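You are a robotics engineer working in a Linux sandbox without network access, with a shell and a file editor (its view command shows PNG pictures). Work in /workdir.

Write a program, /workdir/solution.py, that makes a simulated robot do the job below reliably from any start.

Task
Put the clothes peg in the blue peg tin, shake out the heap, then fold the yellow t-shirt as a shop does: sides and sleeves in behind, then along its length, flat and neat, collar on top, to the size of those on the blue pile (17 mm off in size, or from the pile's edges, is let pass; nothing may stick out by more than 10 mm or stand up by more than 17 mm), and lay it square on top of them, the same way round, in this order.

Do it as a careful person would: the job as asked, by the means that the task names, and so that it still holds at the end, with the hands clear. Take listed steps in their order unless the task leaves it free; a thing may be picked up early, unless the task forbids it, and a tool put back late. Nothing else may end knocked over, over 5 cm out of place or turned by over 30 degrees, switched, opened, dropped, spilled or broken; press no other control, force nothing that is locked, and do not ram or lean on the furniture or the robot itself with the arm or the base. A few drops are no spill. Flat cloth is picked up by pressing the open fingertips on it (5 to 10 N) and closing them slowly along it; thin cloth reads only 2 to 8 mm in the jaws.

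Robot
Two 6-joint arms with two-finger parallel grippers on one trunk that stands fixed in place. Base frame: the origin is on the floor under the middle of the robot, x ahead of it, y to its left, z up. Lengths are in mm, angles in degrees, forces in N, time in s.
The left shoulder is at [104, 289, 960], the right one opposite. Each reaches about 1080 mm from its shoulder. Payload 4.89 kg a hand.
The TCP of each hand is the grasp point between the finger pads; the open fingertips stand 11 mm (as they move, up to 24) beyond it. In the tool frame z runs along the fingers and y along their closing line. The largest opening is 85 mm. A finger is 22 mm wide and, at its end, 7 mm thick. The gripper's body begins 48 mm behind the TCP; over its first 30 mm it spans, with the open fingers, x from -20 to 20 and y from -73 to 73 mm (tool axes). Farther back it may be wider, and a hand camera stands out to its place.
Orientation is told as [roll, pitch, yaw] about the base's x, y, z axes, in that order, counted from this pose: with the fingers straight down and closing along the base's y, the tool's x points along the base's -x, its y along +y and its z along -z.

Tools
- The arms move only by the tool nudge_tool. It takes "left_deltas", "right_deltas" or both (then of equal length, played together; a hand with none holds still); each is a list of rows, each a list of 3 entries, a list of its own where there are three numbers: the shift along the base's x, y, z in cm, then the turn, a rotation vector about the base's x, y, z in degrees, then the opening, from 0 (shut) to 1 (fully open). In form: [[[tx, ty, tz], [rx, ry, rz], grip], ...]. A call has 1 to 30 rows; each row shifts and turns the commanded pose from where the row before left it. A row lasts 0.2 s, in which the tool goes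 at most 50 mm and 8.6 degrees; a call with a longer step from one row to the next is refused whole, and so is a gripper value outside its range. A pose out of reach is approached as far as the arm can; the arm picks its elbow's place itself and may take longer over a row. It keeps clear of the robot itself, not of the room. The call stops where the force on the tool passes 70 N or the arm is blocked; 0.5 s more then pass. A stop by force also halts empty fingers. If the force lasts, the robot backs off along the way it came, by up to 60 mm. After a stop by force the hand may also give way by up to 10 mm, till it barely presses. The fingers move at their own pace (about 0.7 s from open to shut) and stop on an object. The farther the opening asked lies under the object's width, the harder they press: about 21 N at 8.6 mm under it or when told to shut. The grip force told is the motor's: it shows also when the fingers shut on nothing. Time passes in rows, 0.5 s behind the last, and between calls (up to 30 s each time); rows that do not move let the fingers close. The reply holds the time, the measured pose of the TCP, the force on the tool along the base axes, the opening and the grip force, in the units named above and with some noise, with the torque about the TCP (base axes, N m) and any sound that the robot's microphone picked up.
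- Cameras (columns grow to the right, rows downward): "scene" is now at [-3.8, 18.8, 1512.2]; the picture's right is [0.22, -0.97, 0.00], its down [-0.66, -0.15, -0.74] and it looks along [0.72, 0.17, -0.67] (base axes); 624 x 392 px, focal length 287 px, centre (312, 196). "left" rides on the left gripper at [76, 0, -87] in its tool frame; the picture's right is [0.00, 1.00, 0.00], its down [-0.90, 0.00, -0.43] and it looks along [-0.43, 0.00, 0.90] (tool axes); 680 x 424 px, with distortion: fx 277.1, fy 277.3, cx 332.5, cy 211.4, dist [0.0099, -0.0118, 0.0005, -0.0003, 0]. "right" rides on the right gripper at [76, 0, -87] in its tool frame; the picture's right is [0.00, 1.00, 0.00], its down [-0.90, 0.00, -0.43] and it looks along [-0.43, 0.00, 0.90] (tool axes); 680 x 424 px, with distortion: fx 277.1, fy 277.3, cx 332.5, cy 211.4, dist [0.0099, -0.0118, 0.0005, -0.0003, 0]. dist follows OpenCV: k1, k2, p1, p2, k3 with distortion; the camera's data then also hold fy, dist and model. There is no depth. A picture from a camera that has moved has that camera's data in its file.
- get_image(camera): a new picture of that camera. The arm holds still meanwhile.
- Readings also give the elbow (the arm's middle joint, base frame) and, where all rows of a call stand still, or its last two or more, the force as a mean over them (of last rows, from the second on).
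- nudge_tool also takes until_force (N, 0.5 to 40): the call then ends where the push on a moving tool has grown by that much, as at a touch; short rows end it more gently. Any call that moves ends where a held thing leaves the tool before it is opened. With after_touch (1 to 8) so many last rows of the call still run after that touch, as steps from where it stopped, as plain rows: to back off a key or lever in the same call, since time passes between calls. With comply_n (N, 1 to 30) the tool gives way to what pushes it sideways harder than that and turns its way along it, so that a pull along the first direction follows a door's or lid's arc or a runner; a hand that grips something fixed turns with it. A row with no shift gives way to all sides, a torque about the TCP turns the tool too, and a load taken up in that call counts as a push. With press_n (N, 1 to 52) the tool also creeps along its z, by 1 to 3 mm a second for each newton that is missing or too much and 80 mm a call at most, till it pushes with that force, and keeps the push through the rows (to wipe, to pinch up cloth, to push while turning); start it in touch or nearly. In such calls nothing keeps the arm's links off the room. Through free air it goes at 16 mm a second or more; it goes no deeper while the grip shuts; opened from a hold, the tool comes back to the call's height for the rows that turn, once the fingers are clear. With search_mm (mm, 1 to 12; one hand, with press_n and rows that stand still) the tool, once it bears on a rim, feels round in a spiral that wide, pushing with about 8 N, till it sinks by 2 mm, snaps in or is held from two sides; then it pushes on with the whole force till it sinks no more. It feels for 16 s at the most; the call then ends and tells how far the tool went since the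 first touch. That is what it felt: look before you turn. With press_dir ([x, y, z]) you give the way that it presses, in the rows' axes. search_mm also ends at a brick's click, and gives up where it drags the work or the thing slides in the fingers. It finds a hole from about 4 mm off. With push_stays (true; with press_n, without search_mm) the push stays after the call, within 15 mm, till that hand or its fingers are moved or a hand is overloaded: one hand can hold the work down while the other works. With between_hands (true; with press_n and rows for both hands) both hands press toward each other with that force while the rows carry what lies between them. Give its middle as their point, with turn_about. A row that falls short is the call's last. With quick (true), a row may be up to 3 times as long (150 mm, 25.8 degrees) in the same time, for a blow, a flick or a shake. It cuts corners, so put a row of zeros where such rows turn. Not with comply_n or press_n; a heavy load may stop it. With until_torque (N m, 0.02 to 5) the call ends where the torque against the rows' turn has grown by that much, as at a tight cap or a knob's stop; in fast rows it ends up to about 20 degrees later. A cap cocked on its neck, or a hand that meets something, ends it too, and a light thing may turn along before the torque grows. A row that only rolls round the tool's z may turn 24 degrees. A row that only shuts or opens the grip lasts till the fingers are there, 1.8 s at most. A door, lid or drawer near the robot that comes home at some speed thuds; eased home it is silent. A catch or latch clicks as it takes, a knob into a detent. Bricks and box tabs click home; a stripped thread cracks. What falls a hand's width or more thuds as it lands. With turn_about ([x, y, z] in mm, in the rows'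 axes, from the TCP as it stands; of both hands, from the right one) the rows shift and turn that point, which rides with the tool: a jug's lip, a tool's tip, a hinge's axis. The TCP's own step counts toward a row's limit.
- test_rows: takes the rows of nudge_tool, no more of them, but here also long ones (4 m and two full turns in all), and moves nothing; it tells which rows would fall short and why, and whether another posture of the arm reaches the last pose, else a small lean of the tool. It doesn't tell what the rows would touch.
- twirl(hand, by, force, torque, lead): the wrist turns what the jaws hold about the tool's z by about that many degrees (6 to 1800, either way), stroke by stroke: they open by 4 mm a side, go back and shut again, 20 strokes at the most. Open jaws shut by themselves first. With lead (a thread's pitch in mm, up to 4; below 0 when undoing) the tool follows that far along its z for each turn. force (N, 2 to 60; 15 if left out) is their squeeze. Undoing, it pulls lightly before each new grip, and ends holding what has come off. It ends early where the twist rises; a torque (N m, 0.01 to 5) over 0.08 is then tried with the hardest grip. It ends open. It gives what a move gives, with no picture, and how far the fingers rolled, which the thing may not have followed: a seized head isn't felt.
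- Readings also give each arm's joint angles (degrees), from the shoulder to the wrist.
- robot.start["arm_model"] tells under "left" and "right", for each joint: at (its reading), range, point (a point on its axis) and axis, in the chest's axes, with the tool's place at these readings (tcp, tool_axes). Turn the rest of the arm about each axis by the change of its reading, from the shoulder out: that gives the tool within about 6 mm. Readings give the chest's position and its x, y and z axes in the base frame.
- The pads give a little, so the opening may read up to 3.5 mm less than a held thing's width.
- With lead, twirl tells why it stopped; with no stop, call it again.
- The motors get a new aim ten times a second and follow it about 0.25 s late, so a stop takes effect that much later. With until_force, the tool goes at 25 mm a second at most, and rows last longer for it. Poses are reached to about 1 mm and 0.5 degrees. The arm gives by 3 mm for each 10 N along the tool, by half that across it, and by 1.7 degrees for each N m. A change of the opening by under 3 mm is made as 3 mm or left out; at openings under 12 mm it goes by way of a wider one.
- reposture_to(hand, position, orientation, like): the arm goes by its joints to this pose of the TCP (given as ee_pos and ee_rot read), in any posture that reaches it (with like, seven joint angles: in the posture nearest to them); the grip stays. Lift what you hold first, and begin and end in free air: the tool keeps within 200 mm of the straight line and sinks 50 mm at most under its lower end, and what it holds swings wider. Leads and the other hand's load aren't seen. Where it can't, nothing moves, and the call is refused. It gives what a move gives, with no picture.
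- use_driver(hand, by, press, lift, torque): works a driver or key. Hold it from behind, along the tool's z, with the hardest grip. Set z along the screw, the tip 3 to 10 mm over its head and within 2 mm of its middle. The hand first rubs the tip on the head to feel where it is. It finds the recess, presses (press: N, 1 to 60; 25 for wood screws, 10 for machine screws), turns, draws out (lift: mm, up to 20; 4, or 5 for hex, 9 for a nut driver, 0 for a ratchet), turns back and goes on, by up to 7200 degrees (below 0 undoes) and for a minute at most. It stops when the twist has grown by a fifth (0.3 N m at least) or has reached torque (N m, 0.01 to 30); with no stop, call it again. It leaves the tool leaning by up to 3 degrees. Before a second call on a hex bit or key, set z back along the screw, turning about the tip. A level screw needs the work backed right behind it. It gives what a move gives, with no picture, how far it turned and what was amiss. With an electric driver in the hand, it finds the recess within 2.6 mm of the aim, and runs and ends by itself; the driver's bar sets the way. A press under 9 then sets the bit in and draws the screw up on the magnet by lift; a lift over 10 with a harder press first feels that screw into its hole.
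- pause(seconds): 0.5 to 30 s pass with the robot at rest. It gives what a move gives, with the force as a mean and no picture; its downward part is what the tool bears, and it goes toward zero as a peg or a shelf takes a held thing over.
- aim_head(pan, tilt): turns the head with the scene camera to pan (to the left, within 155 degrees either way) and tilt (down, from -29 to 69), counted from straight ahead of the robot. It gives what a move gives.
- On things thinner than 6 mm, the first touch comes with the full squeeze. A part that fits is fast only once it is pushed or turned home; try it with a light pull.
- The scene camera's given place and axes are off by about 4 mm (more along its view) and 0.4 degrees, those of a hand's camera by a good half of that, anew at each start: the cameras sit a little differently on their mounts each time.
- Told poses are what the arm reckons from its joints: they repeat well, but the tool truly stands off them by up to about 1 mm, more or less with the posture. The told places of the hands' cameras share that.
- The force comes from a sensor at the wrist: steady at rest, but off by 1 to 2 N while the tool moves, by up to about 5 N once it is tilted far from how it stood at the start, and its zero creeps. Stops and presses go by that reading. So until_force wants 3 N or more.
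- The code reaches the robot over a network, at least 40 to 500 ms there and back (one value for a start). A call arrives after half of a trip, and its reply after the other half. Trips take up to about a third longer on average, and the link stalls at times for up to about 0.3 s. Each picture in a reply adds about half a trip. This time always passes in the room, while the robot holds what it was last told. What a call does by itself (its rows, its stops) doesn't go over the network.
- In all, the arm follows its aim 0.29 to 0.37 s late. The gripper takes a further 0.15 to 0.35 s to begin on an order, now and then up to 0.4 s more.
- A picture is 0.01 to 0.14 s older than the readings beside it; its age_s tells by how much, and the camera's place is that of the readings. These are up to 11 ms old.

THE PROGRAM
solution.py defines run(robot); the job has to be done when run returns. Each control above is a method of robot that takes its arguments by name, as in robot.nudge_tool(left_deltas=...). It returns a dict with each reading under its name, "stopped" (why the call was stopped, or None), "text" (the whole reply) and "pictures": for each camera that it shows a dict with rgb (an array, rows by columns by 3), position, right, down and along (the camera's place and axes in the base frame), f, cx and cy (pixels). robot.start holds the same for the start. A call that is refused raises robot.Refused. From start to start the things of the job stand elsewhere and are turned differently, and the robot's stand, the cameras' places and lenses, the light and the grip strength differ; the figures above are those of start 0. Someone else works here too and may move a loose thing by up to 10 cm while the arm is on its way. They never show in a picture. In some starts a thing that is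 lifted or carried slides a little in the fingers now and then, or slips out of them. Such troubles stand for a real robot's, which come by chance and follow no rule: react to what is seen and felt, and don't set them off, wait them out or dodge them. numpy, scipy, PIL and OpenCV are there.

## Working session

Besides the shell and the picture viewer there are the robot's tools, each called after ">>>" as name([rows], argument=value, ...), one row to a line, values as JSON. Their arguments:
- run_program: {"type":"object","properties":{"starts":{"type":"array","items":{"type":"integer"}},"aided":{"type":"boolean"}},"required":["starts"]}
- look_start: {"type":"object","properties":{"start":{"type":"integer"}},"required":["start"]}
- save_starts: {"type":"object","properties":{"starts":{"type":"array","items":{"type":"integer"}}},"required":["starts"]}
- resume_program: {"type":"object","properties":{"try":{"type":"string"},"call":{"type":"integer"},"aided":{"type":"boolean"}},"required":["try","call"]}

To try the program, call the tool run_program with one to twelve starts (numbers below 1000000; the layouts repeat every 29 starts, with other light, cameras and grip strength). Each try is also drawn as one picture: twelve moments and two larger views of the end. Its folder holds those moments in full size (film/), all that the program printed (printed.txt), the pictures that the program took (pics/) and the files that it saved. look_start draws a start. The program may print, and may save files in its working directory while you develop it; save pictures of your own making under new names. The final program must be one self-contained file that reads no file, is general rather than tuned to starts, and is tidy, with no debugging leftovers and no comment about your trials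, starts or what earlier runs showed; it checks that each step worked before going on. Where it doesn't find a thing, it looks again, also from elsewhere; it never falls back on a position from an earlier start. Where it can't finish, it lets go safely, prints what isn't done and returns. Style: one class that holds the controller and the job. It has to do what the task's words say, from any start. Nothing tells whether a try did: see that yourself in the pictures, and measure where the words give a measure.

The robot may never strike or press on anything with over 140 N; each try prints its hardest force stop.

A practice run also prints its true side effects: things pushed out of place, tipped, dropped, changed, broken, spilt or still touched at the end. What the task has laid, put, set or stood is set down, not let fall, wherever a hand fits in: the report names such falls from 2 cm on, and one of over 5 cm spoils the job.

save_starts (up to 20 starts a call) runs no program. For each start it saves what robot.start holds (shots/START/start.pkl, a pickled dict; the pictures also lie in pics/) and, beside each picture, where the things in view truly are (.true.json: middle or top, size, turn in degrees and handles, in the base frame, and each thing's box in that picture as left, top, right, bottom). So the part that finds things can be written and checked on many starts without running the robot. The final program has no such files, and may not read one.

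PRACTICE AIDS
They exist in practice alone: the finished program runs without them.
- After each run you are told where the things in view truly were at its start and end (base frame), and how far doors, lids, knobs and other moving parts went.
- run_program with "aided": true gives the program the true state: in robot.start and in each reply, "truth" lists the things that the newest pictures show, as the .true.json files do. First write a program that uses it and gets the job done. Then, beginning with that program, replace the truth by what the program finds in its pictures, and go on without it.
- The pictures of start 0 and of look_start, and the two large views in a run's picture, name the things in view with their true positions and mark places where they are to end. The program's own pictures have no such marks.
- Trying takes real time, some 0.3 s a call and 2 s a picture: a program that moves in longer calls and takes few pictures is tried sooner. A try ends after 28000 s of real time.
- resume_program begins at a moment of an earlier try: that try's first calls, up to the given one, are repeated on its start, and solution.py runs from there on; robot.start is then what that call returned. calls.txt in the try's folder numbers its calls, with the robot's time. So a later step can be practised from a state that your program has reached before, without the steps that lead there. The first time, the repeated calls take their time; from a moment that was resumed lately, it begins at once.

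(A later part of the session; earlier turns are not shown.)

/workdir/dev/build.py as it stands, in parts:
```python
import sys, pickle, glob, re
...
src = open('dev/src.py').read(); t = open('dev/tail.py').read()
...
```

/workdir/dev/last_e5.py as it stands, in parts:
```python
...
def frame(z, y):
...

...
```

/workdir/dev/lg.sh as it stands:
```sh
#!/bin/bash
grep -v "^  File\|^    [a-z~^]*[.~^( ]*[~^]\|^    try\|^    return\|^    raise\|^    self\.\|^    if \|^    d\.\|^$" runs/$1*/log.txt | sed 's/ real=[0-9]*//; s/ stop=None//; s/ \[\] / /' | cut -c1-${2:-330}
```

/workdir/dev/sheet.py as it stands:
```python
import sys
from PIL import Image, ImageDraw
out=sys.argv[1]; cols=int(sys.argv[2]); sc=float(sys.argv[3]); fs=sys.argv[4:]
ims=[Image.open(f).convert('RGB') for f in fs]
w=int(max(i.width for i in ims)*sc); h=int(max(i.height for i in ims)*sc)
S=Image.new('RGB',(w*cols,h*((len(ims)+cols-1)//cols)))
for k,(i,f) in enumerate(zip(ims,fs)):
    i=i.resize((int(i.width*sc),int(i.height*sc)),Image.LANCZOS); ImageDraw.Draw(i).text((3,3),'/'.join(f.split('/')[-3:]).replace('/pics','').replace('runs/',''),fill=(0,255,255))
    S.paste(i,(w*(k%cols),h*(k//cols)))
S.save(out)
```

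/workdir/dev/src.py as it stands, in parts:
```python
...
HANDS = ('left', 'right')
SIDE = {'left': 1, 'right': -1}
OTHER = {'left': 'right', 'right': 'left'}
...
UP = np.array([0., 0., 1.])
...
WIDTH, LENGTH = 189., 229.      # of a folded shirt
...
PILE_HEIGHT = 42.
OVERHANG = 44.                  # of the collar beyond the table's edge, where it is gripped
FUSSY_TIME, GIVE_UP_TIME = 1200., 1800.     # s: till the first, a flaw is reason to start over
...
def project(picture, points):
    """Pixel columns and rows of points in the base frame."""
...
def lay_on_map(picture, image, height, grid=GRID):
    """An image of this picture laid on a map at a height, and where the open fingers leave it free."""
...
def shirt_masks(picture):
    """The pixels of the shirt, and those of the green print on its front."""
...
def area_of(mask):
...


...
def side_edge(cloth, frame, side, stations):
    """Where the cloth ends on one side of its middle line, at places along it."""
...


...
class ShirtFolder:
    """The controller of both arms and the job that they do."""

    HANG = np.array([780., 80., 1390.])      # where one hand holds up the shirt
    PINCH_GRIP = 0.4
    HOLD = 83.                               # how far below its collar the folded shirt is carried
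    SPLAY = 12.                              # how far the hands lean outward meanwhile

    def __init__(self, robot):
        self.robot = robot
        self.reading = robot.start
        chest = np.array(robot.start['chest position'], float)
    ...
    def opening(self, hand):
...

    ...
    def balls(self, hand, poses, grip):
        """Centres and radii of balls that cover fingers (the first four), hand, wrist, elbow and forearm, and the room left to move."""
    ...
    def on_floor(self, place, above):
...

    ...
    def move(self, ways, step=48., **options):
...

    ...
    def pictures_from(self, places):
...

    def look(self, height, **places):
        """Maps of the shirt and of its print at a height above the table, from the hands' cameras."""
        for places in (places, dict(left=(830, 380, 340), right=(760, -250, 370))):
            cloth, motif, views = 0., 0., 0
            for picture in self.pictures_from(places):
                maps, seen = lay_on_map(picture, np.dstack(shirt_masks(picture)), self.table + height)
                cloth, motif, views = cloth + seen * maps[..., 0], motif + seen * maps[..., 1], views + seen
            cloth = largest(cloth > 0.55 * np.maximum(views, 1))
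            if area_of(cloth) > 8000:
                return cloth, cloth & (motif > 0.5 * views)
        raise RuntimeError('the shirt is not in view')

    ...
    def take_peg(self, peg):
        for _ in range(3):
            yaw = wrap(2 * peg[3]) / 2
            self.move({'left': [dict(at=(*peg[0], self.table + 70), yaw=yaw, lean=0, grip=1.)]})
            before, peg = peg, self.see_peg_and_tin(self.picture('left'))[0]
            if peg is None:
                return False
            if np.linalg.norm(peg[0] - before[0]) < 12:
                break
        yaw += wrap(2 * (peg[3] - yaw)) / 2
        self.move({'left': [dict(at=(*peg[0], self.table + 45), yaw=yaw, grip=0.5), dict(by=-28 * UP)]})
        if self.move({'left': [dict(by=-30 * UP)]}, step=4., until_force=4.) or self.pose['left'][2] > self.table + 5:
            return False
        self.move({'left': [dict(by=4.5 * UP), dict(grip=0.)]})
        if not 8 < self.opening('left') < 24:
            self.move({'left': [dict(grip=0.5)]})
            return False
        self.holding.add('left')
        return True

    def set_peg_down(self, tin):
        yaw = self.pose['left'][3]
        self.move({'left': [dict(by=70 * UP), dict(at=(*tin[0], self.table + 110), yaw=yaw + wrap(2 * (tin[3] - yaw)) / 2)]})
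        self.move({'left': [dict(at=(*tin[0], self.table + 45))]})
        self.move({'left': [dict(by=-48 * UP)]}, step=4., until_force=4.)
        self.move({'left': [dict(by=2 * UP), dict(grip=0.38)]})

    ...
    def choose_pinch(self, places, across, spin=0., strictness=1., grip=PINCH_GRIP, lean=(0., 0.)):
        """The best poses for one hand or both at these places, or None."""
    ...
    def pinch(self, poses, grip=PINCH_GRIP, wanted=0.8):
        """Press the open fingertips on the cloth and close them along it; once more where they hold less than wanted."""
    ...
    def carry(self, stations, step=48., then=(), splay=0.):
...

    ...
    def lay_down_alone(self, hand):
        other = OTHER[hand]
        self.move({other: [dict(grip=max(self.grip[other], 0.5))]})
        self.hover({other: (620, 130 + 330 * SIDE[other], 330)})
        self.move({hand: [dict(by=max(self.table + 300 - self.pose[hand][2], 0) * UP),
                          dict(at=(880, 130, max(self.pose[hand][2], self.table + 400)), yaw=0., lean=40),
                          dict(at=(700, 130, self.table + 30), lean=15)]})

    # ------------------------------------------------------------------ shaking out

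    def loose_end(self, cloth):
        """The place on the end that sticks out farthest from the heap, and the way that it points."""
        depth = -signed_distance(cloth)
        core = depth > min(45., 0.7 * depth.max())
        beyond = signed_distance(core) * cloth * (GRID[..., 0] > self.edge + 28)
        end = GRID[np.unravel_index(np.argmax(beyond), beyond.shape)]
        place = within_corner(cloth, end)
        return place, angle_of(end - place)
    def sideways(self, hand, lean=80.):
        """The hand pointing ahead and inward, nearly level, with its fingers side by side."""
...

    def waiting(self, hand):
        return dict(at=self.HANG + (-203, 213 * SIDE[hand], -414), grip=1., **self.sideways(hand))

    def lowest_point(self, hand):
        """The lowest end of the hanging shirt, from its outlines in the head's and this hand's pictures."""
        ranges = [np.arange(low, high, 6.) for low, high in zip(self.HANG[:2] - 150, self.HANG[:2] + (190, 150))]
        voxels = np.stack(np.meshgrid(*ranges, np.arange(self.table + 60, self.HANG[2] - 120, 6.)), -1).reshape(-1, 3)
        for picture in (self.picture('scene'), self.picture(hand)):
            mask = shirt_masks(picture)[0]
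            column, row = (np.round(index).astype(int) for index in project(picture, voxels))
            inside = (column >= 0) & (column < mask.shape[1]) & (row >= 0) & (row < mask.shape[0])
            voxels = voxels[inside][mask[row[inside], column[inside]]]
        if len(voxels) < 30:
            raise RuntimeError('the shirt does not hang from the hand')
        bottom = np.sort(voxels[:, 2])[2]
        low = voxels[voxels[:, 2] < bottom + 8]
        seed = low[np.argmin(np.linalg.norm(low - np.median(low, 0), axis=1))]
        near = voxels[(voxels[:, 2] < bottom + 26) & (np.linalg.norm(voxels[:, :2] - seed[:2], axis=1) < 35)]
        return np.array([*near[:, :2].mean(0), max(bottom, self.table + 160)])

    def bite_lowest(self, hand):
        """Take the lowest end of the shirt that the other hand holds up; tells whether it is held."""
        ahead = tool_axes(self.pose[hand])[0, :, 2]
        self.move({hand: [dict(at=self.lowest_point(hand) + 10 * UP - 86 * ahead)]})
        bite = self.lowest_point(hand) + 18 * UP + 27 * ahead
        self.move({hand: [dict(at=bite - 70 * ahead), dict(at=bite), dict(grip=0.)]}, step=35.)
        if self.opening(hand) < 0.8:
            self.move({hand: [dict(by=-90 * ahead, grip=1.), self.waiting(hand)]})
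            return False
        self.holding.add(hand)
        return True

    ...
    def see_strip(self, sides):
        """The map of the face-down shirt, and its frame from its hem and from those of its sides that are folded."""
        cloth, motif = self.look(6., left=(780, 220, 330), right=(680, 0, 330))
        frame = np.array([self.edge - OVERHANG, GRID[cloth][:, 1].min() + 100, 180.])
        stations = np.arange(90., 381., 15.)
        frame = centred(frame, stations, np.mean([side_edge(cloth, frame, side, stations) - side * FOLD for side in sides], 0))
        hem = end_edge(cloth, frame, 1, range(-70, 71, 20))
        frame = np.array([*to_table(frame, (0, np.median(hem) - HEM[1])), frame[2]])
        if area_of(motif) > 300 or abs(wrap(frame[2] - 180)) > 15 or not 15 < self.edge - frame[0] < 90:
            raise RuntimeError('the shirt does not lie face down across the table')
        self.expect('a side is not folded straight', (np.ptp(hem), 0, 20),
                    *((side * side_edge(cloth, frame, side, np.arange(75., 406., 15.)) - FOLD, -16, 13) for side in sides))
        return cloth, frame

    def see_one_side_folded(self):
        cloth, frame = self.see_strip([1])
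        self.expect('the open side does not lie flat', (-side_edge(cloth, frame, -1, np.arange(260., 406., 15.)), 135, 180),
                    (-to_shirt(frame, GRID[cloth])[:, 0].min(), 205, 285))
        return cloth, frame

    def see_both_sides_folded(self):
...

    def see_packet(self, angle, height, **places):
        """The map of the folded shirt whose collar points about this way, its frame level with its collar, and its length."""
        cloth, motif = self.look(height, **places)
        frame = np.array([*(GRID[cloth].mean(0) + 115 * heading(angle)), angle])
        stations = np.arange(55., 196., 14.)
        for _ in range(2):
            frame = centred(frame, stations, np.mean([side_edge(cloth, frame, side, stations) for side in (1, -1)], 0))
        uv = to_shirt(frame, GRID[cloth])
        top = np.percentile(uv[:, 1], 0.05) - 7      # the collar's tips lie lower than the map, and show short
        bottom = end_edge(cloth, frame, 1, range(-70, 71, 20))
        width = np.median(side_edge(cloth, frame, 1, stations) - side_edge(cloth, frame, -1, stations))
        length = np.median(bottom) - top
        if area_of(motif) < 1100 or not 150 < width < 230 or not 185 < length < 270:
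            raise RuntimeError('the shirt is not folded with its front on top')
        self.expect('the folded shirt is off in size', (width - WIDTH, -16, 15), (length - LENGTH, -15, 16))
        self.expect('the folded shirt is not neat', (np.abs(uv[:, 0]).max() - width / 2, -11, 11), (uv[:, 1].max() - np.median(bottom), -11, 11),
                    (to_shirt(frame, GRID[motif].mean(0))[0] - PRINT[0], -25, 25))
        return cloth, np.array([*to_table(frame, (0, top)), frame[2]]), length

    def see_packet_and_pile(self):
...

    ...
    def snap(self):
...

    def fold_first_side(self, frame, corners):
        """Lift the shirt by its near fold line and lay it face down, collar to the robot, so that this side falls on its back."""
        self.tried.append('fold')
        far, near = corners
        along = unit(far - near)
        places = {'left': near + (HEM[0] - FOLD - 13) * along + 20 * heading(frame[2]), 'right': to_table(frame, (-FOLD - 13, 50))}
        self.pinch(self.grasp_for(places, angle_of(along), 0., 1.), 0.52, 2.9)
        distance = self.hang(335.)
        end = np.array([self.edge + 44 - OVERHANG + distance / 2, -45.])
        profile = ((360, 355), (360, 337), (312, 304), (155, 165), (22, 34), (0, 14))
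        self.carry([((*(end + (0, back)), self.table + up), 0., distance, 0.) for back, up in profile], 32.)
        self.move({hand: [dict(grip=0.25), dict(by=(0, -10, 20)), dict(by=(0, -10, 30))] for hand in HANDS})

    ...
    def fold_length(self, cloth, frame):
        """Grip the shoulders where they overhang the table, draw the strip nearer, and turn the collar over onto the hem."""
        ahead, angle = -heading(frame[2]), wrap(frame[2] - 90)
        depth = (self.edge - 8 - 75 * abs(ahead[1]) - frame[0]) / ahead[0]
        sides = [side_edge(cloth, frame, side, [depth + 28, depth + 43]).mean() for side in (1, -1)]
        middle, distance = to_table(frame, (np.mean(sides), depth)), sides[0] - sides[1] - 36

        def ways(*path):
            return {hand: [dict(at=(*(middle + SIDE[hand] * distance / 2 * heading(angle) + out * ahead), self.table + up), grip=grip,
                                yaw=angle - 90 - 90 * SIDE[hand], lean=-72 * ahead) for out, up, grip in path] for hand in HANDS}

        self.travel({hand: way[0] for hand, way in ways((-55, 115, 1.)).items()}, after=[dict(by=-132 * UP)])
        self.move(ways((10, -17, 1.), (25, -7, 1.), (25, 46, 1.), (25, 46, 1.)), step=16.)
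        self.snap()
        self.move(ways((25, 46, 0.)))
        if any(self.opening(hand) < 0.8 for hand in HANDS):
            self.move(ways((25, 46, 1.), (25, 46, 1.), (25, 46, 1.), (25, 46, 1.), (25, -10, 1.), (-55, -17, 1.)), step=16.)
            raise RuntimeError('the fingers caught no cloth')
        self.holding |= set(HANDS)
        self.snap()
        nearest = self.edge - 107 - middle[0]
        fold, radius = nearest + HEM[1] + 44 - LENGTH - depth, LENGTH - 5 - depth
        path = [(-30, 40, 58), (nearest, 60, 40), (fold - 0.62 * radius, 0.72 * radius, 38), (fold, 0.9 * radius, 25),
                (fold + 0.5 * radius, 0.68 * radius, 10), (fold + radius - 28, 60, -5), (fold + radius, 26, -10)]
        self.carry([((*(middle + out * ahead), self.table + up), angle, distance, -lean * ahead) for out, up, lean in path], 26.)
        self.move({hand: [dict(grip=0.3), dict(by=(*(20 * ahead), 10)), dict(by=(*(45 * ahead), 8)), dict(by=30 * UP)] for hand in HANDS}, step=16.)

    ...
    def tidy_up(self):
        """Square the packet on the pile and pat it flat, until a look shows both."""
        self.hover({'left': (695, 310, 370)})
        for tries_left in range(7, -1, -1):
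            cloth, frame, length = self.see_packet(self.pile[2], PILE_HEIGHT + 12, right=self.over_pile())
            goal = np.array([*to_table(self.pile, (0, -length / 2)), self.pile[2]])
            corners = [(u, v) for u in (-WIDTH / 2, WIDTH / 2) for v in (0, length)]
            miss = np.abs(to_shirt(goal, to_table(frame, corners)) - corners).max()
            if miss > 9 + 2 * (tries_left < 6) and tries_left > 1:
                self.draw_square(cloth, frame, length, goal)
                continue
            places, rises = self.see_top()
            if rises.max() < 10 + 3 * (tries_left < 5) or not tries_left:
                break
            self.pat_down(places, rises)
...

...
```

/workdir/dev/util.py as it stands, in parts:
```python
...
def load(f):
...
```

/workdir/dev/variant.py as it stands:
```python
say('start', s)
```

View /workdir/dev/v.png

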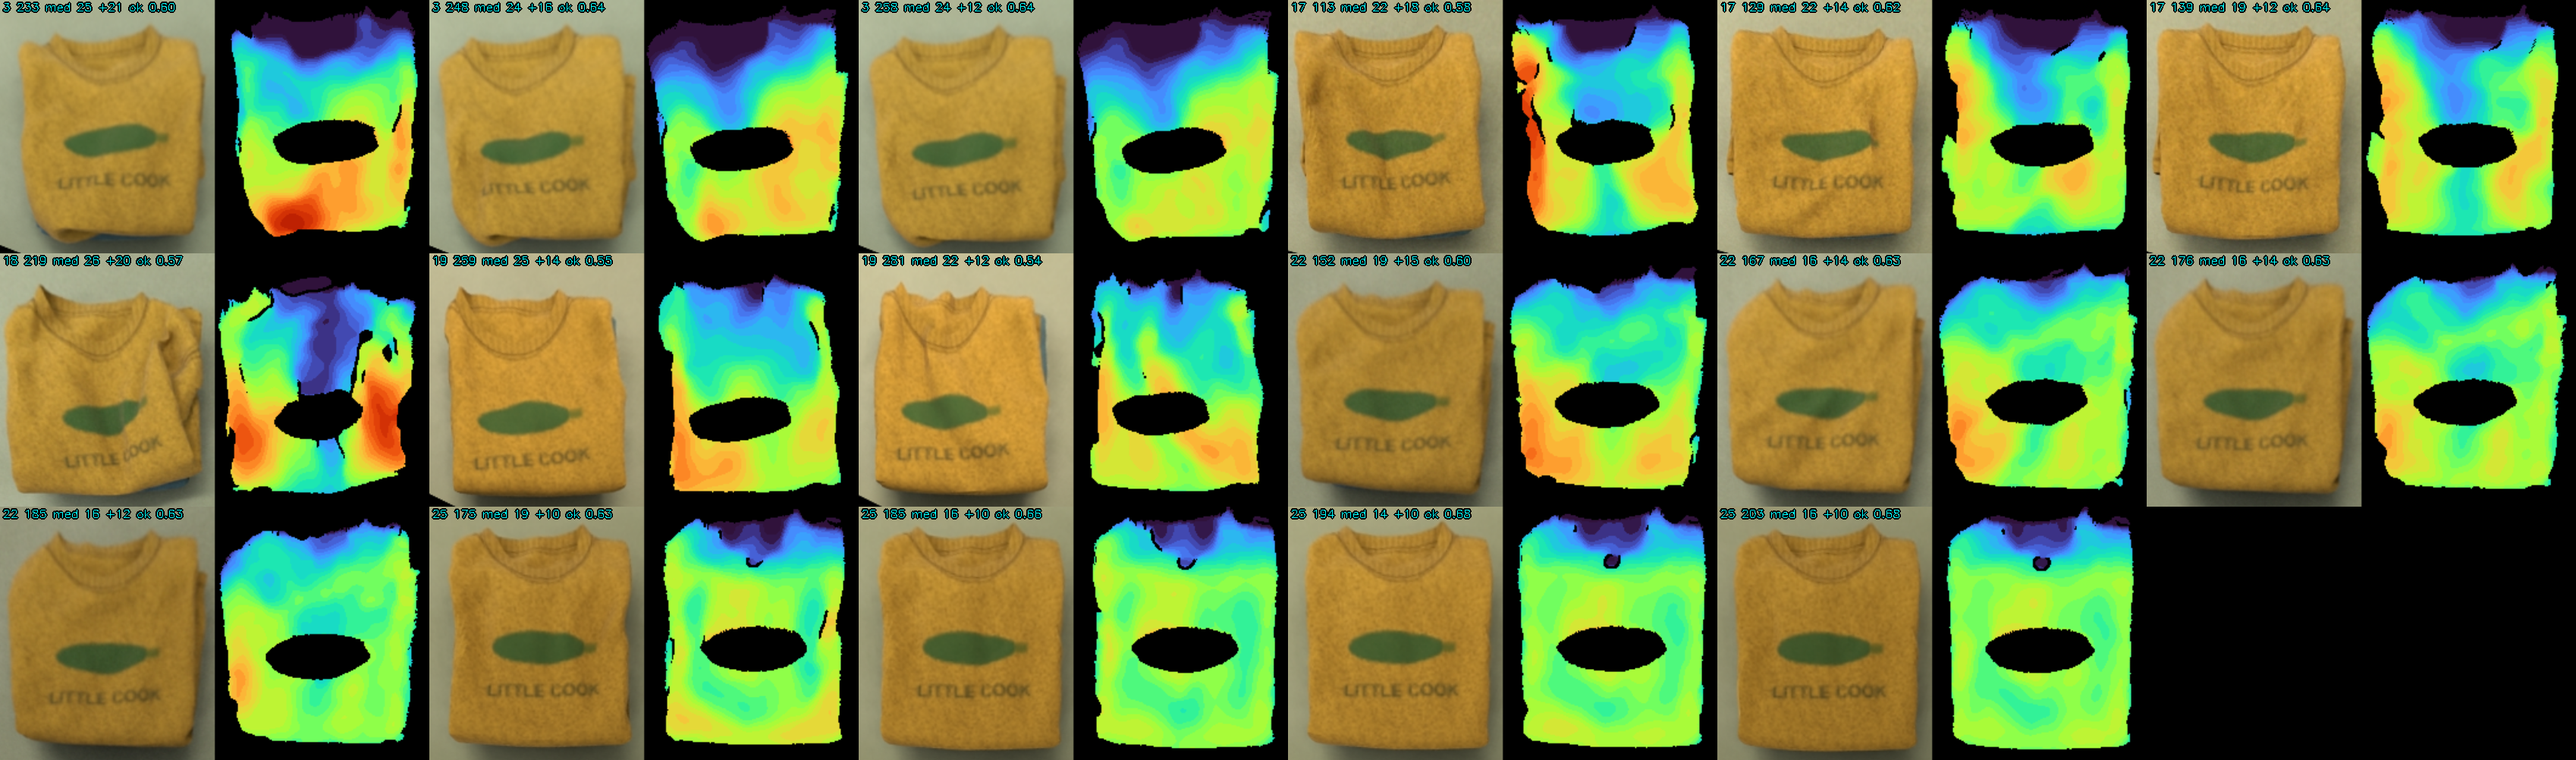

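```bash
cd /workdir && grep -h "lowest_point" runs/026*/log.txt runs/032*/log.txt | sed 's/.*, //; s/]//' | sort -n | uniq -c | awk '{printf "%s:%s ", $2, $1}'; echo; python - <<'EOF'
import sys,re,pickle; sys.path.insert(0,'/workdir')
exec(open('dev/util.py').read()); exec(open('dev/src.py').read())
class R: start=pickle.load(open('shots/0/start.pkl','rb'))
d=ShirtFolder(R)
for z in (1390,1420,1450,1480):
    for hand in HANDS:
        s=d.sideways(hand); print(z,hand,np.round(d.balls(hand,np.array([780,80,z,s['yaw'],*s['lean']]),0)[2]),end=' ')
print()
res=[]
for f in sorted(glob.glob('runs/032*/pics/*_[lr]*.png')):
    j=json.load(open(f[:-4]+'.json'))
    if j['position'][2]<1080 or j['along'][2]>-0.9 or '/000' in f: continue
    p=load(f); m=shirt_masks(p)[0]
    n=m[int(p['cy']+0.6*p['f']):, int(p['cx']-.75*p['f']):int(p['cx']+.75*p['f'])].sum()
    res.append((int(n),f[9:]))
print(len(res),[r for r in res if r[0]>0 and 'start23' not in r[1]]); print([r[0] for r in res if r[0]>0 and 'start23' in r[1]])
EOF
```

```text
900.0:4 902.0:4 908.0:3 914.0:12 920.0:10 926.0:11 932.0:8 938.0:17 944.0:10 950.0:14 956.0:7 962.0:7 968.0:7 974.0:17 980.0:7 986.0:2 992.0:2 1004.0:2 1010.0:1 1016.0:5 1028.0:4 1040.0:3 1046.0:7 1052.0:6 1058.0:1 1064.0:4 1070.0:5 1076.0:9 1082.0:5 1094.0:2 1100.0:2 1106.0:3 1112.0:3 1124.0:3 1130.0:1 1136.0:1 1142.0:1 1154.0:2 1160.0:2 
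1390 left [176.] 1390 right [119.] 1420 left [158.] 1420 right [102.] 1450 left [139.] 1450 right [85.] 1480 left [119.] 1480 right [66.] 
0 []
[]
```

```bash
cd /workdir && python - <<'EOF'
import sys,re,pickle; sys.path.insert(0,'/workdir')
exec(open('dev/util.py').read()); exec(open('dev/src.py').read())
res=[]
for f in sorted(glob.glob('runs/032*/pics/*_[lr]*.png')):
    j=json.load(open(f[:-4]+'.json'))
    if j['position'][2]<1080 or j['along'][2]>-0.8 or '/000' in f: continue
    p=load(f); m=shirt_masks(p)[0]
    n=m[int(p['cy']+0.6*p['f']):, int(p['cx']-.75*p['f']):int(p['cx']+.75*p['f'])].sum()
    res.append((int(n),f[9:]))
print(len(res),[r for r in res if r[0]>0 and 'start23' not in r[1]]); print([r[0] for r in res if r[0]>0 and 'start23' in r[1]], j['along'])
EOF
```

```text
593 [(1343, 'start15/pics/317_right.png'), (1319, 'start15/pics/321_right.png')]
[2870, 2907, 2893, 3109, 3492, 3495, 3481, 3623, 3619, 3616, 3620, 3628, 3625, 3625, 3615, 3629, 3620, 3699, 3697, 3693, 3535, 3615, 3610, 3608, 3615, 3618, 3612, 3630, 3619, 3611, 3622, 3619, 3624, 3615, 3627, 3621, 3628, 3612, 3614, 3618, 3627, 3627, 3632, 3626] [0.5258, 0.001, -0.8506]
```

```bash
cd /workdir && python dev/sheet.py dev/v.png 3 0.8 runs/032_start15/pics/31[67]_*.png runs/032_start15/pics/32[01]_*.png $(ls runs/032_start15/pics/*.png | tail -2); grep -n "^==\|ERROR" runs/032_start15/log.txt | grep -v "== see_" | cut -c1-130 | tail -22
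```

```text
143:== lay_by_hem ['#', [[662.2, -146.2], [827.5, 56.5]], np.False_] {} t=276
161:== lay_by_hem ['#', [[647.0, -29.7], [945.2, -27.8]], np.True_] {} t=313
178:== lay_by_shoulders ['#', [802.9, -18.3, -85.5], np.True_] {} t=353
195:== lay_by_hem ['#', [[956.1, 384.5], [670.8, 378.8]], np.True_] {} t=390
212:== lay_by_shoulders ['#', [755.6, -28.5, -91.3], np.True_] {} t=423
228:== fold_first_side [[787.0, -47.8, -90.9], [[955.6, 381.8], [663.9, 376.8]]] {} t=460
249:== fold_second_side ['#', [559.8, 26.1, 178.8]] {} t=498
260:== fold_length ['#', [561.3, 22.7, 180.4]] {} t=519
267:== find_pile [] {} t=546
276:== lay_on_pile ['#', [935.0, 18.1, -4.2], 221.16] {} t=553
284:== tidy_up [] {} t=580
289:   ERROR see_packet the shirt is not folded with its front on top
290:   ERROR tidy_up the shirt is not folded with its front on top
291:== let_go [] {} t=586
298:== shake_out ['#'] {} t=596
320:== shake_out ['#'] {} t=649
340:== lay_by_hem ['#', [[1178.0, -106.3], [1177.2, 107.2]], np.False_] {} t=696
342:   ERROR lay_by_hem the cloth is out of reach
343:== let_go [] {} t=696
349:== lay_by_hem ['#', [[1177.6, -105.8], [1177.6, 105.8]], np.False_] {} t=699
351:   ERROR lay_by_hem the cloth is out of reach
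352:== let_go [] {} t=699
```

View /workdir/dev/v.png

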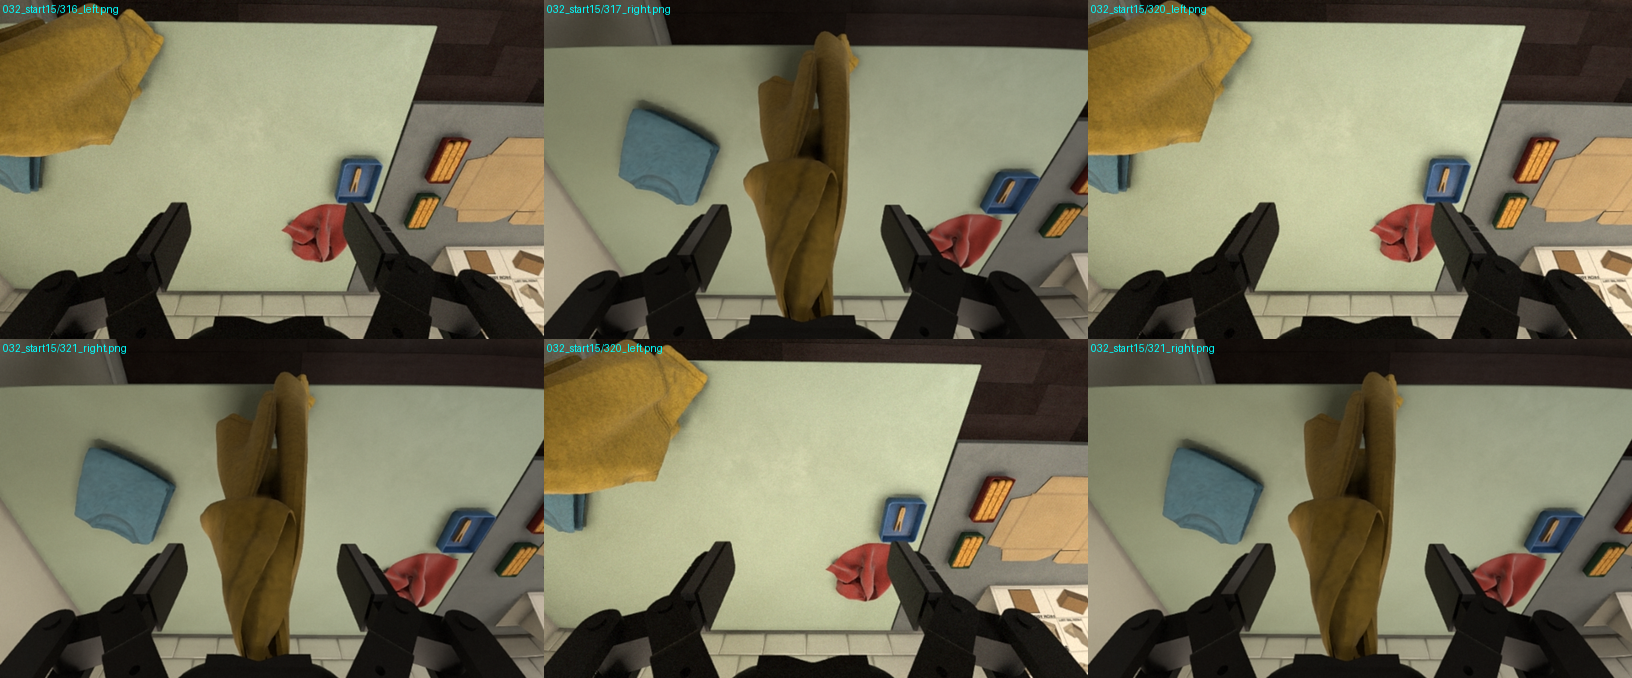

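```bash
cd /workdir && sed -n 320,338p runs/032_start15/log.txt | sed 's/ real=[0-9]*//; s/ stop=None//' | cut -c1-190; ls runs/032_start15/pics/*.png | tail -12 | tr '\n' ' '; python dev/sheet.py dev/v.png 3 0.9 $(ls runs/032_start15/pics/*.png | tail -8 | head -4) runs/032_start15/film/*1[01]*
```

```text
== shake_out ['#'] {} t=649
    loose_end -> [[628.5, 304.4], 108.34]
n=263 t=654.2 rows=[12] [] L [691.7, 307.9, 1131.7] F[-0.3, 0.0, -0.1] o=85.2 R [559.1, -150.0, 979.0] F[-1.3, 0.7, 2.7] o=84.8 
    choose_pinch -> {'left': [628.5, 304.4, 742.0, 18.3, 0.0, 0.0]}
n=264 t=657.2 rows=[10] [] L [628.6, 301.7, 767.1] F[-1.7, -0.1, 5.7] o=34.0 R [559.1, -149.9, 979.2] F[-1.0, 0.8, 2.4] o=84.8 
n=265 t=660.4 rows=[3] ['press_n', 'press_dir'] L [629.7, 302.4, 768.1] F[-0.2, -1.5, 7.3] o=1.6 R [559.1, -149.9, 979.2] F[-1.1, 0.6, 2.0] o=84.8 
n=266 t=665.2 rows=[17] [] L [761.7, 96.9, 1393.0] F[-2.9, -0.5, 0.3] o=1.2 R [559.3, -149.9, 979.1] F[-1.2, 0.2, 2.4] o=84.8 
n=267 t=667.6 rows=[7] ['quick'] L [761.9, 96.8, 1393.3] F[-3.2, -0.5, 0.5] o=0.8 R [559.3, -149.8, 979.1] F[-0.6, 0.5, 3.4] o=84.8 
    lowest_point -> [905.9, 111.0, 902.0]
n=270 t=671.1 rows=[7] [] L [762.1, 97.2, 1393.1] F[-3.0, -0.4, 0.7] o=0.8 R [828.2, 34.3, 930.0] F[-1.5, 0.0, 3.0] o=84.8 
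    lowest_point -> [836.0, 58.5, 908.0]
n=273 t=677.8 rows=[6] [] L [761.9, 97.2, 1393.1] F[-2.9, -0.2, 0.3] o=0.8 R [836.4, 59.7, 923.9] F[-0.9, -0.1, 2.3] o=2.4 
n=274 t=681.2 rows=[12, 12] [] L [836.4, 362.4, 1100.8] F[-1.8, -5.9, 2.6] o=0.8 R [835.9, -133.5, 1099.7] F[-0.7, 6.8, 0.4] o=2.4 
n=275 t=682.4 rows=[1, 1] [] L [836.8, 367.7, 1100.8] F[-2.1, -9.3, 1.8] o=0.8 R [836.2, -137.6, 1099.7] F[-0.5, 8.9, -0.3] o=2.4 
n=276 t=687.4 rows=[20, 20] ['quick'] L [836.4, 358.7, 1102.8] F[-2.4, -5.4, 1.7] o=1.2 R [836.5, -129.8, 1101.3] F[0.4, 5.6, 0.6] o=2.4 
n=277 t=693.3 rows=[21, 21] [] L [644.2, 348.9, 782.5] F[-0.2, 0.2, 0.3] o=38.0 R [644.9, -120.8, 782.6] F[-0.1, -0.1, 0.5] o=38.4 
n=278 t=696.1 rows=[9, 9] [] L [691.5, 310.5, 1132.5] F[0.0, -0.2, 0.2] o=84.8 R [655.7, 30.0, 1132.1] F[0.2, 0.8, -1.0] o=85.2 
    find_hem -> [[[1178.0, -106.3], [1177.2, 107.2]], 5.05]
    flat_frame -> None
runs/032_start15/pics/288_scene.png runs/032_start15/pics/289_left.png runs/032_start15/pics/297_left.png runs/032_start15/pics/298_right.png runs/032_start15/pics/305_scene.png runs/032_start15/pics/306_right.png runs/032_start15/pics/308_scene.png runs/032_start15/pics/309_right.png runs/032_start15/pics/316_left.png runs/032_start15/pics/317_right.png runs/032_start15/pics/320_left.png runs/032_start15/pics/321_right.png 
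```

View /workdir/dev/v.png

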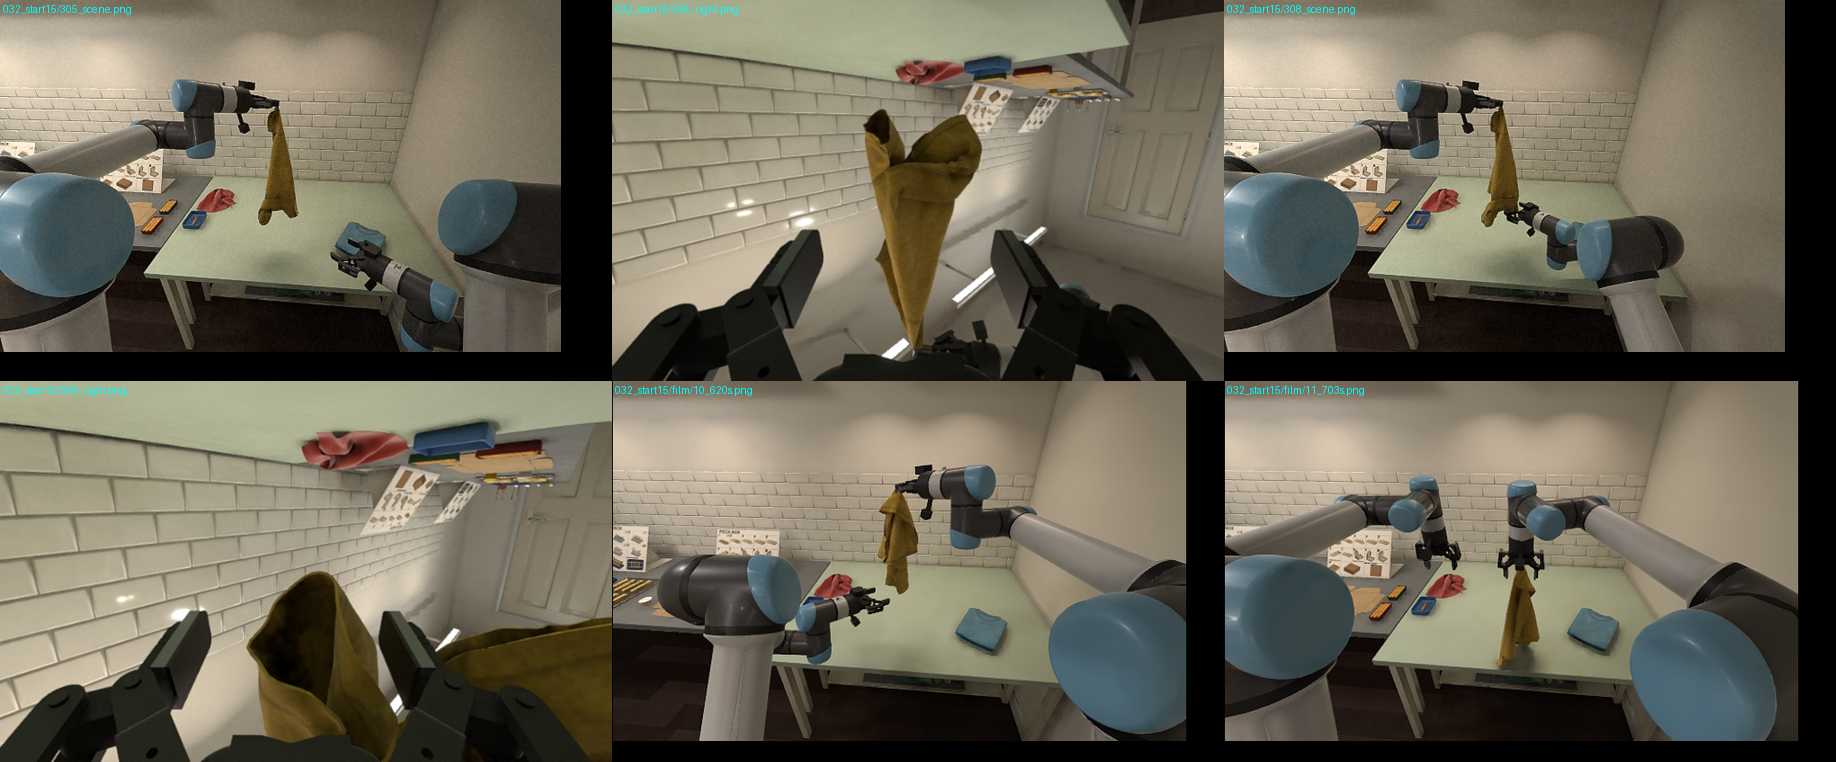

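```bash
cd /workdir && cat > dev/t25.py <<'EOF'
import sys,re,pickle; sys.path.insert(0,'/workdir')
exec(open('dev/util.py').read()); exec(open('dev/src.py').read())
HANG=np.array([780.,80,1390])
def hull(pics):
    ranges = [np.arange(low, high, 6.) for low, high in zip(HANG[:2] - 150, HANG[:2] + (190, 150))]
    voxels = np.stack(np.meshgrid(*ranges, np.arange(800, HANG[2] - 120, 6.)), -1).reshape(-1, 3)
    for picture in pics:
        mask = shirt_masks(picture)[0]
        column, row = (np.round(index).astype(int) for index in project(picture, voxels))
        inside = (column >= 0) & (column < mask.shape[1]) & (row >= 0) & (row < mask.shape[0])
        voxels = voxels[inside][mask[row[inside], column[inside]]]
    return voxels
data=[]
for d in sorted(glob.glob('runs/032_start*')+glob.glob('runs/026_start*')):
    pics = [f for f in sorted(glob.glob(d + '/pics/*.png')) if '/000_' not in f]
    i=0
    while i<len(pics)-3:
        if 'scene' in pics[i] and 'scene' in pics[i+2] and 'scene' not in pics[i+1]:
            a,b=load(pics[i+1]),load(pics[i+3])
            if a['along'][2]>-0.2 and b['along'][2]>-0.2:
                data.append((pics[i][5:],hull([load(pics[i]),a]),hull([load(pics[i+2]),b]),a['position'],b['position'],b['along'],b['down'])); i+=3
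        i+=1
pickle.dump(data,open('/tmp/hulls.pkl','wb')); print(len(data))
EOF
python dev/t25.py; cat > dev/t26.py <<'EOF'
import pickle,numpy as np
data=pickle.load(open('/tmp/hulls.pkl','rb'))
def est(v,k):
    score=v[:,2]+k*np.linalg.norm(v[:,:2]-(780,80),axis=1)
    b=np.sort(score)[2]; low=v[score<b+8]
    seed=low[np.argmin(np.linalg.norm(low-np.median(low,0),axis=1))]
    v=v[np.linalg.norm(v[:,:2]-seed[:2],axis=1)<35]; bottom=np.sort(v[:,2])[2] if k else b
    return np.array([*v[v[:,2]<bottom+26][:,:2].mean(0),bottom])
for k in (0,.15,.3,.5):
    A=np.array([est(x[1],k) for x in data]);B=np.array([est(x[2],k) for x in data])
    ah=np.array([np.array([1,1 if x[3][1]<80 else -1,0])/2**.5 for x in data])
    dd=((A-B)*ah).sum(1)
    print(k,'depth first-second pct',np.percentile(dd,[2,10,50,90,98]).round(),'max',dd.max().round(),'radius',np.percentile(np.linalg.norm(B[:,:2]-(780,80),axis=1),[50,90,100]).round(), np.percentile(np.linalg.norm(A[:,:2]-(780,80),axis=1),[50,90,100]).round())
k=0
rows=[]
for x in data:
    e=est(x[2],0); ah=np.array([1,1 if x[3][1]<80 else -1,0])/2**.5; ac=np.array([-ah[1],ah[0],0])
    v=x[2]-e-(0,0,18); m=(np.abs(v@ac)<40)&(np.abs(v[:,2]-8)<25)
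    rows.append((round(np.percentile(v[m]@ah,3)),round((est(x[1],0)-e)@ah),round((e-x[4])@ah),x[0][:26]))
for r in sorted(rows)[:16]: print(r)
print([r for r in rows if 'start15/pics/30' in r[3] or 'start23/pics/1' in r[3]], np.percentile([r[0] for r in rows],[10,50,90]))
EOF
python dev/t26.py
```

```text
107
0 depth first-second pct [-25. -12.  -0.  38.  90.] max 104.0 radius [ 42.  67. 114.] [ 46.  83. 155.]
0.15 depth first-second pct [-27. -10.  -1.  12.  37.] max 50.0 radius [ 37.  59. 109.] [40. 66. 93.]
0.3 depth first-second pct [-32. -12.  -1.   6.  12.] max 35.0 radius [ 33.  56. 104.] [36. 58. 93.]
0.5 depth first-second pct [-32. -11.  -1.   5.  12.] max 20.0 radius [29. 54. 97.] [31. 54. 93.]
(-96, -8, 215, '026_start6/pics/217_scene.')
(-86, -6, 214, '032_start1/pics/168_scene.')
(-85, -4, 210, '032_start20/pics/151_scene')
(-85, 30, 177, '026_start12/pics/077_scene')
(-84, 8, 200, '032_start23/pics/129_scene')
(-82, -19, 226, '026_start8/pics/165_scene.')
(-78, 28, 179, '032_start10/pics/336_scene')
(-72, -25, 232, '026_start6/pics/034_scene.')
(-72, -10, 219, '026_start2/pics/248_scene.')
(-72, 8, 198, '026_start21/pics/155_scene')
(-68, -4, 212, '026_start15/pics/193_scene')
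(-64, 0, 208, '026_start2/pics/266_scene.')
(-63, -26, 234, '032_start23/pics/047_scene')
(-63, -5, 212, '032_start23/pics/058_scene')
(-63, -1, 208, '026_start11/pics/187_scene')
(-63, 0, 210, '026_start0/pics/241_scene.')
[(-46, 87, 122, '032_start15/pics/305_scene'), (-43, 85, 123, '032_start23/pics/108_scene'), (-84, 8, 200, '032_start23/pics/129_scene')] [-65.6 -45.  -31. ]
```

```bash
cd /workdir && python - <<'EOF'
s=open('dev/src.py').read()
def rep(a,b):
    global s
    assert s.count(a)==1,(s.count(a),a)
    s=s.replace(a,b)
rep("OVERHANG = 44. ","OVERHANG = 56. ")
rep("end = np.array([self.edge + 44 - OVERHANG + distance / 2, -45.])","end = np.array([self.edge + 41 - OVERHANG + distance / 2, -45.])")
rep("not 15 < self.edge - frame[0] < 90","not 30 < self.edge - frame[0] < 90")
rep("HANG = np.array([780., 80., 1390.])","HANG = np.array([780., 80., 1430.])")
rep("(-203, 213 * SIDE[hand], -414)","(-203, 213 * SIDE[hand], -424)")
rep("""        bottom = np.sort(voxels[:, 2])[2]
        low = voxels[voxels[:, 2] < bottom + 8]
        seed = low[np.argmin(np.linalg.norm(low - np.median(low, 0), axis=1))]
        near = voxels[(voxels[:, 2] < bottom + 26) & (np.linalg.norm(voxels[:, :2] - seed[:2], axis=1) < 35)]
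        return np.array([*near[:, :2].mean(0), max(bottom, self.table + 160)])
""","""        levels = voxels[:, 2] + 0.25 * np.linalg.norm(voxels[:, :2] - self.HANG[:2], axis=1)      # outlines also cross far off the cloth
        low = voxels[levels < np.sort(levels)[2] + 8]
        seed = low[np.argmin(np.linalg.norm(low - np.median(low, 0), axis=1))]
        near = voxels[np.linalg.norm(voxels[:, :2] - seed[:2], axis=1) < 35]
        bottom = np.sort(near[:, 2])[:3].max()
        return np.array([*near[near[:, 2] < bottom + 26, :2].mean(0), max(bottom, self.table + 160)])
""")
rep("10 * UP - 86 * ahead","10 * UP - 95 * ahead")
rep("18 * UP + 27 * ahead","18 * UP + 23 * ahead")
rep("yaw=yaw, grip=0.5), dict(by=-28 * UP)]})","yaw=yaw, grip=0.34), dict(by=-28 * UP)]})")
rep("""            self.move({'left': [dict(grip=0.5)]})""","""            self.move({'left': [dict(grip=0.34)]})""")
rep("dict(by=2 * UP), dict(grip=0.38)","dict(by=2 * UP), dict(grip=0.34)")
rep("""            for picture in self.pictures_from(places):
                maps, seen = lay_on_map(picture, np.dstack(shirt_masks(picture)), self.table + height)
""","""            for hand, picture in zip(places, self.pictures_from(places)):
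                masks = shirt_masks(picture)
                if masks[0][-45:, 130:-130].sum() > 300:      # the part of the picture that shows the palm
                    self.unhook(hand)
                    raise RuntimeError('the shirt had caught on a hand')
                maps, seen = lay_on_map(picture, np.dstack(masks), self.table + height)
""")
rep("""    # ------------------------------------------------------------------ shaking out
""","""    def unhook(self, hand):
        \"\"\"Lay down the shirt that has caught on this open hand, hold it there with the other one, and draw the hand out.\"\"\"
        self.lay_down_alone(hand)
        self.snap()
        self.move({hand: [dict(by=(-20, 60 * SIDE[hand], 60))]})
        self.pinch(self.choose_pinch({OTHER[hand]: self.on_floor(np.array([820., 130.]), 2)}, 90., strictness=0.2))
        self.snap()
        for grip in (0.6, 0.3, 1.):
            self.move({hand: [dict(grip=grip), dict(by=(-25, 45 * SIDE[hand], 110))]}, step=25.)
            self.snap()

    # ------------------------------------------------------------------ shaking out
""")
rep("(-side_edge(cloth, frame, -1, np.arange(260., 406., 15.)), 135, 180)","(-side_edge(cloth, frame, -1, np.arange(260., 406., 15.)), 127, 180)")
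rep("if area_of(motif) < 1100 or not 150 < width","if area_of(motif) < 700 or not 150 < width")
rep("rises.max() < 10 + 3 * (tries_left < 5)","rises.max() < 14.5 - tries_left / 2")
a=s.index("        self.move(ways((10, -17, 1.), (25, -7, 1.), (25, 46, 1.), (25, 46, 1.)), step=16.)"); b=s.index("        self.carry([((*(middle + out * ahead), self.table + up), angle, distance, -lean * ahead)")
s=s[:a]+"""        self.move(ways((10, -17, 1.), (25, -7, 1.), (25, 46, 1.)), step=16.)
        self.snap()
        self.move(ways((19, 39, 0.75), (12, 30, 0.5), (7, 21, 0.25), *[(4, 13, 0.)] * 4))      # the lower finger stays where it is
        if any(self.opening(hand) < 0.8 for hand in HANDS):
            self.move(ways(*[(4, 13, 1.)] * 5, (-55, -17, 1.)), step=16.)
            raise RuntimeError('the fingers caught no cloth')
        self.holding |= set(HANDS)
        self.snap()
        radius = LENGTH - 5 - depth
        fold = min(330 - radius, radius - 4)
        nearest = fold - radius - 21
        path = [(nearest / 2, 36, 58), (nearest, 60, 40), (fold - 0.62 * radius, 0.72 * radius, 38), (fold, 0.9 * radius, 25),
                (fold + 0.5 * radius, 0.68 * radius, 10), (fold + radius - 28, 60, -5), (fold + radius, 26, -10)]
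"""+s[b:]
open('dev/src.py','w').write(s)
EOF
cat > dev/x10.py <<'EOF'
def exp(d):
    d.edge = 589.1; d.pile = np.array([838.5, -298.8, -3.7]); d.snaps = ('left', 'right')
    global FUSSY_TIME
    FUSSY_TIME = 0
    d.fold_length(*d.see_both_sides_folded())
    d.see_packet_and_pile()
    print(d.flaws)
EOF
python dev/build.py; python dev/mock.py 2>&1 | tail -12; sed -n 80,140p dev/mock.py; python dev/xb.py x10
```

```text
/workdir/dev/mock.py:62: RuntimeWarning: invalid value encountered in cast
  cv2.fillPoly(im, [np.round(np.c_[project(p, P)] * 16).astype(np.int32)], c, shift=4)
Done.
0 sim 276 calls 137 cpu 4.3
Done.
1 sim 330 calls 162 cpu 5.2
Done.
2 sim 303 calls 148 cpu 4.8
Done.
3 sim 293 calls 147 cpu 4.4
    fake_relief.n += 1
    rs = np.random.RandomState(fake_relief.n); H = ndimage.gaussian_filter(rs.randn(*grid.shape[:2]), 14)
    return 800 + H / H.max() * (14 if fake_relief.n % 3 else 6), np.ones(H.shape, bool)
fake_relief.n = 0; S.relief = fake_relief
def trial(start, pile, mirror, kind):
    f = Fake(start, np.array(pile, float))
    class M(Dev):
        limit = 900
        def send(s, poses, grips, **k):
            n = len(next(iter(poses.values())))
            SEGS.append((s.stage, {h: np.round(poses[h] if h in poses else np.tile(s.pose[h], (n, 1)), 1).tolist() for h in HANDS}, {h: max(grips.get(h, [s.grip[h]])) for h in HANDS}))
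            return super().send(poses, grips, **k)
        def shake_out(s, *a):
            super().shake_out(*a)
            if kind == 2: f.polys = fold([OUTLINE], (0, -1), -125); f.frame = np.array([500., 180, 180]); f.front = False; return
            n = unit([-309 * mirror, -405]) * -1; f.polys = fold([OUTLINE], n, n @ (251 * mirror, 113))
            f.frame = np.array([870., max(115, pile[1] + 395) + 125 * mirror, 37.3 * mirror])
        def lay_by_shoulders(s, *a):
            f.hangprint = mirror > 0
            super().lay_by_shoulders(*a); m, ang, _ = s.held_line(); c = 90 * np.sign(m[1] - 180)
            f.frame = np.array([*(m[:2] + 55 * heading(c)), c]); f.polys = [OUTLINE]; f.front = True
            if kind == 1: f.polys = fold([OUTLINE], (0, -1), -60); f.front = False
        def lay_by_hem(s, *a):
            f.hangprint = mirror < 0
            super().lay_by_hem(*a); m, ang, _ = s.held_line(); c = -90 * np.sign(m[1] - 180)
            f.front = True
            f.frame = np.array([*(m[:2] + 400 * heading(c)), c]); f.polys = [OUTLINE]
        def fold_first_side(s, *a):
            super().fold_first_side(*a); f.front = False; f.frame = np.array([544., 33, 180]); f.polys = fold([OUTLINE], (1, 0), 94.5)
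        def fold_second_side(s, *a):
            super().fold_second_side(*a); f.polys = fold(f.polys, (-1, 0), 94.5)
        def fold_length(s, *a):
            super().fold_length(*a); f.polys = fold(f.polys, (0, 1), 229); f.frame = np.array([875., 42, 0]); f.front = True; f.z = 754
        def lay_on_pile(s, *a):
            super().lay_on_pile(*a); f.z = 794; f.frame = np.array([*to_table(f.pile, (12 * mirror, -112)), f.pile[2] + 3 * kind])
        def pinch(s, *a):
            super().pinch(*a)
            if s.stage == 'draw_square': f.frame = np.array([*to_table(s.pile, (0, -112)), f.pile[2]])
        def hang(s, *a):
            s.swapped = s.pose['left'][0] < s.pose['right'][0] - 200
            if s.swapped: f.hangprint = not f.hangprint
            return super().hang(*a)
    say('######', start, pile, mirror, kind)
    d = M(Spy(f)); d.stage = ''; t = time.process_time()
    try: d.run()
    except Exception as e: say(traceback.format_exc()); print('FAILED', d.stage, repr(e))
    print(start, 'sim', round(f.t), 'calls', d.robot.n, 'cpu', round(time.process_time() - t, 1))
if __name__ == '__main__':
    open('log.txt', 'w')
    for a in [(0, (826, -380, -22), 1, 0), (1, (737, -239, 2), -1, 1), (2, (860, -340, 22), -1, 2), (3, (824, -218, -15), 1, 1)]: trial(*a)
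    pickle.dump(SEGS, open('/tmp/m/segs.pkl', 'wb'))
```

>>> resume_program(try="026_start2", call=99, aided=true)

```text
start 2: the program ran to its end; ended at 242 s after 18 calls; force stops 0; side effects: none; picture: runs/033_start2/film.png
truly, at the start (base frame, mm): clothes peg middle [784.0, 458.0, 745.0], turned -87.0 degrees; peg tin top [920.0, 540.0, 744.0], turned -90.0 degrees; yellow t-shirt middle [813.0, 54.0, 772.0], its own corners (two of the hem, then the upper outer ends) [[734.0, 50.0, 741.0], [806.0, 59.0, 741.0], [862.0, -44.0, 741.0], [758.0, 131.0, 741.0]], the middle of its top edge [897.0, 32.0, 745.0], 20% lying open
truly, at the end (base frame, mm): clothes peg middle [920.0, 539.0, 749.0], turned -90.0 degrees; peg tin top [920.0, 540.0, 744.0], turned -90.0 degrees; yellow t-shirt middle [829.0, 39.0, 753.0], its own corners (two of the hem, then the upper outer ends) [[922.0, 101.0, 751.0], [900.0, 8.0, 745.0], [864.0, 69.0, 748.0], [800.0, 91.0, 755.0]], the middle of its top edge [949.0, 58.0, 742.0], 30% lying open; folded blue t-shirt middle [841.0, -298.0, 771.0], turned -94.0 degrees; folded blue t-shirt middle [851.0, -299.0, 750.0], turned -97.0 degrees
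truly, parts that move: pizza box lid flap turns from 90 (shut) to 0 (open) degrees: 0 at the start, 0 to 0 on the way, 0 at the end; pizza box lid turns from 90 (shut) to 0 (open) degrees: 0 at the start, 0 to 0 on the way, 0 at the end; pizza box right lid wing turns from 90 (shut) to 0 (open) degrees: 0 at the start, 0 to 0 on the way, 0 at the end; pizza box left lid wing turns from 90 (shut) to 0 (open) degrees: 0 at the start, 0 to 0 on the way, 0 at the end
[]
```

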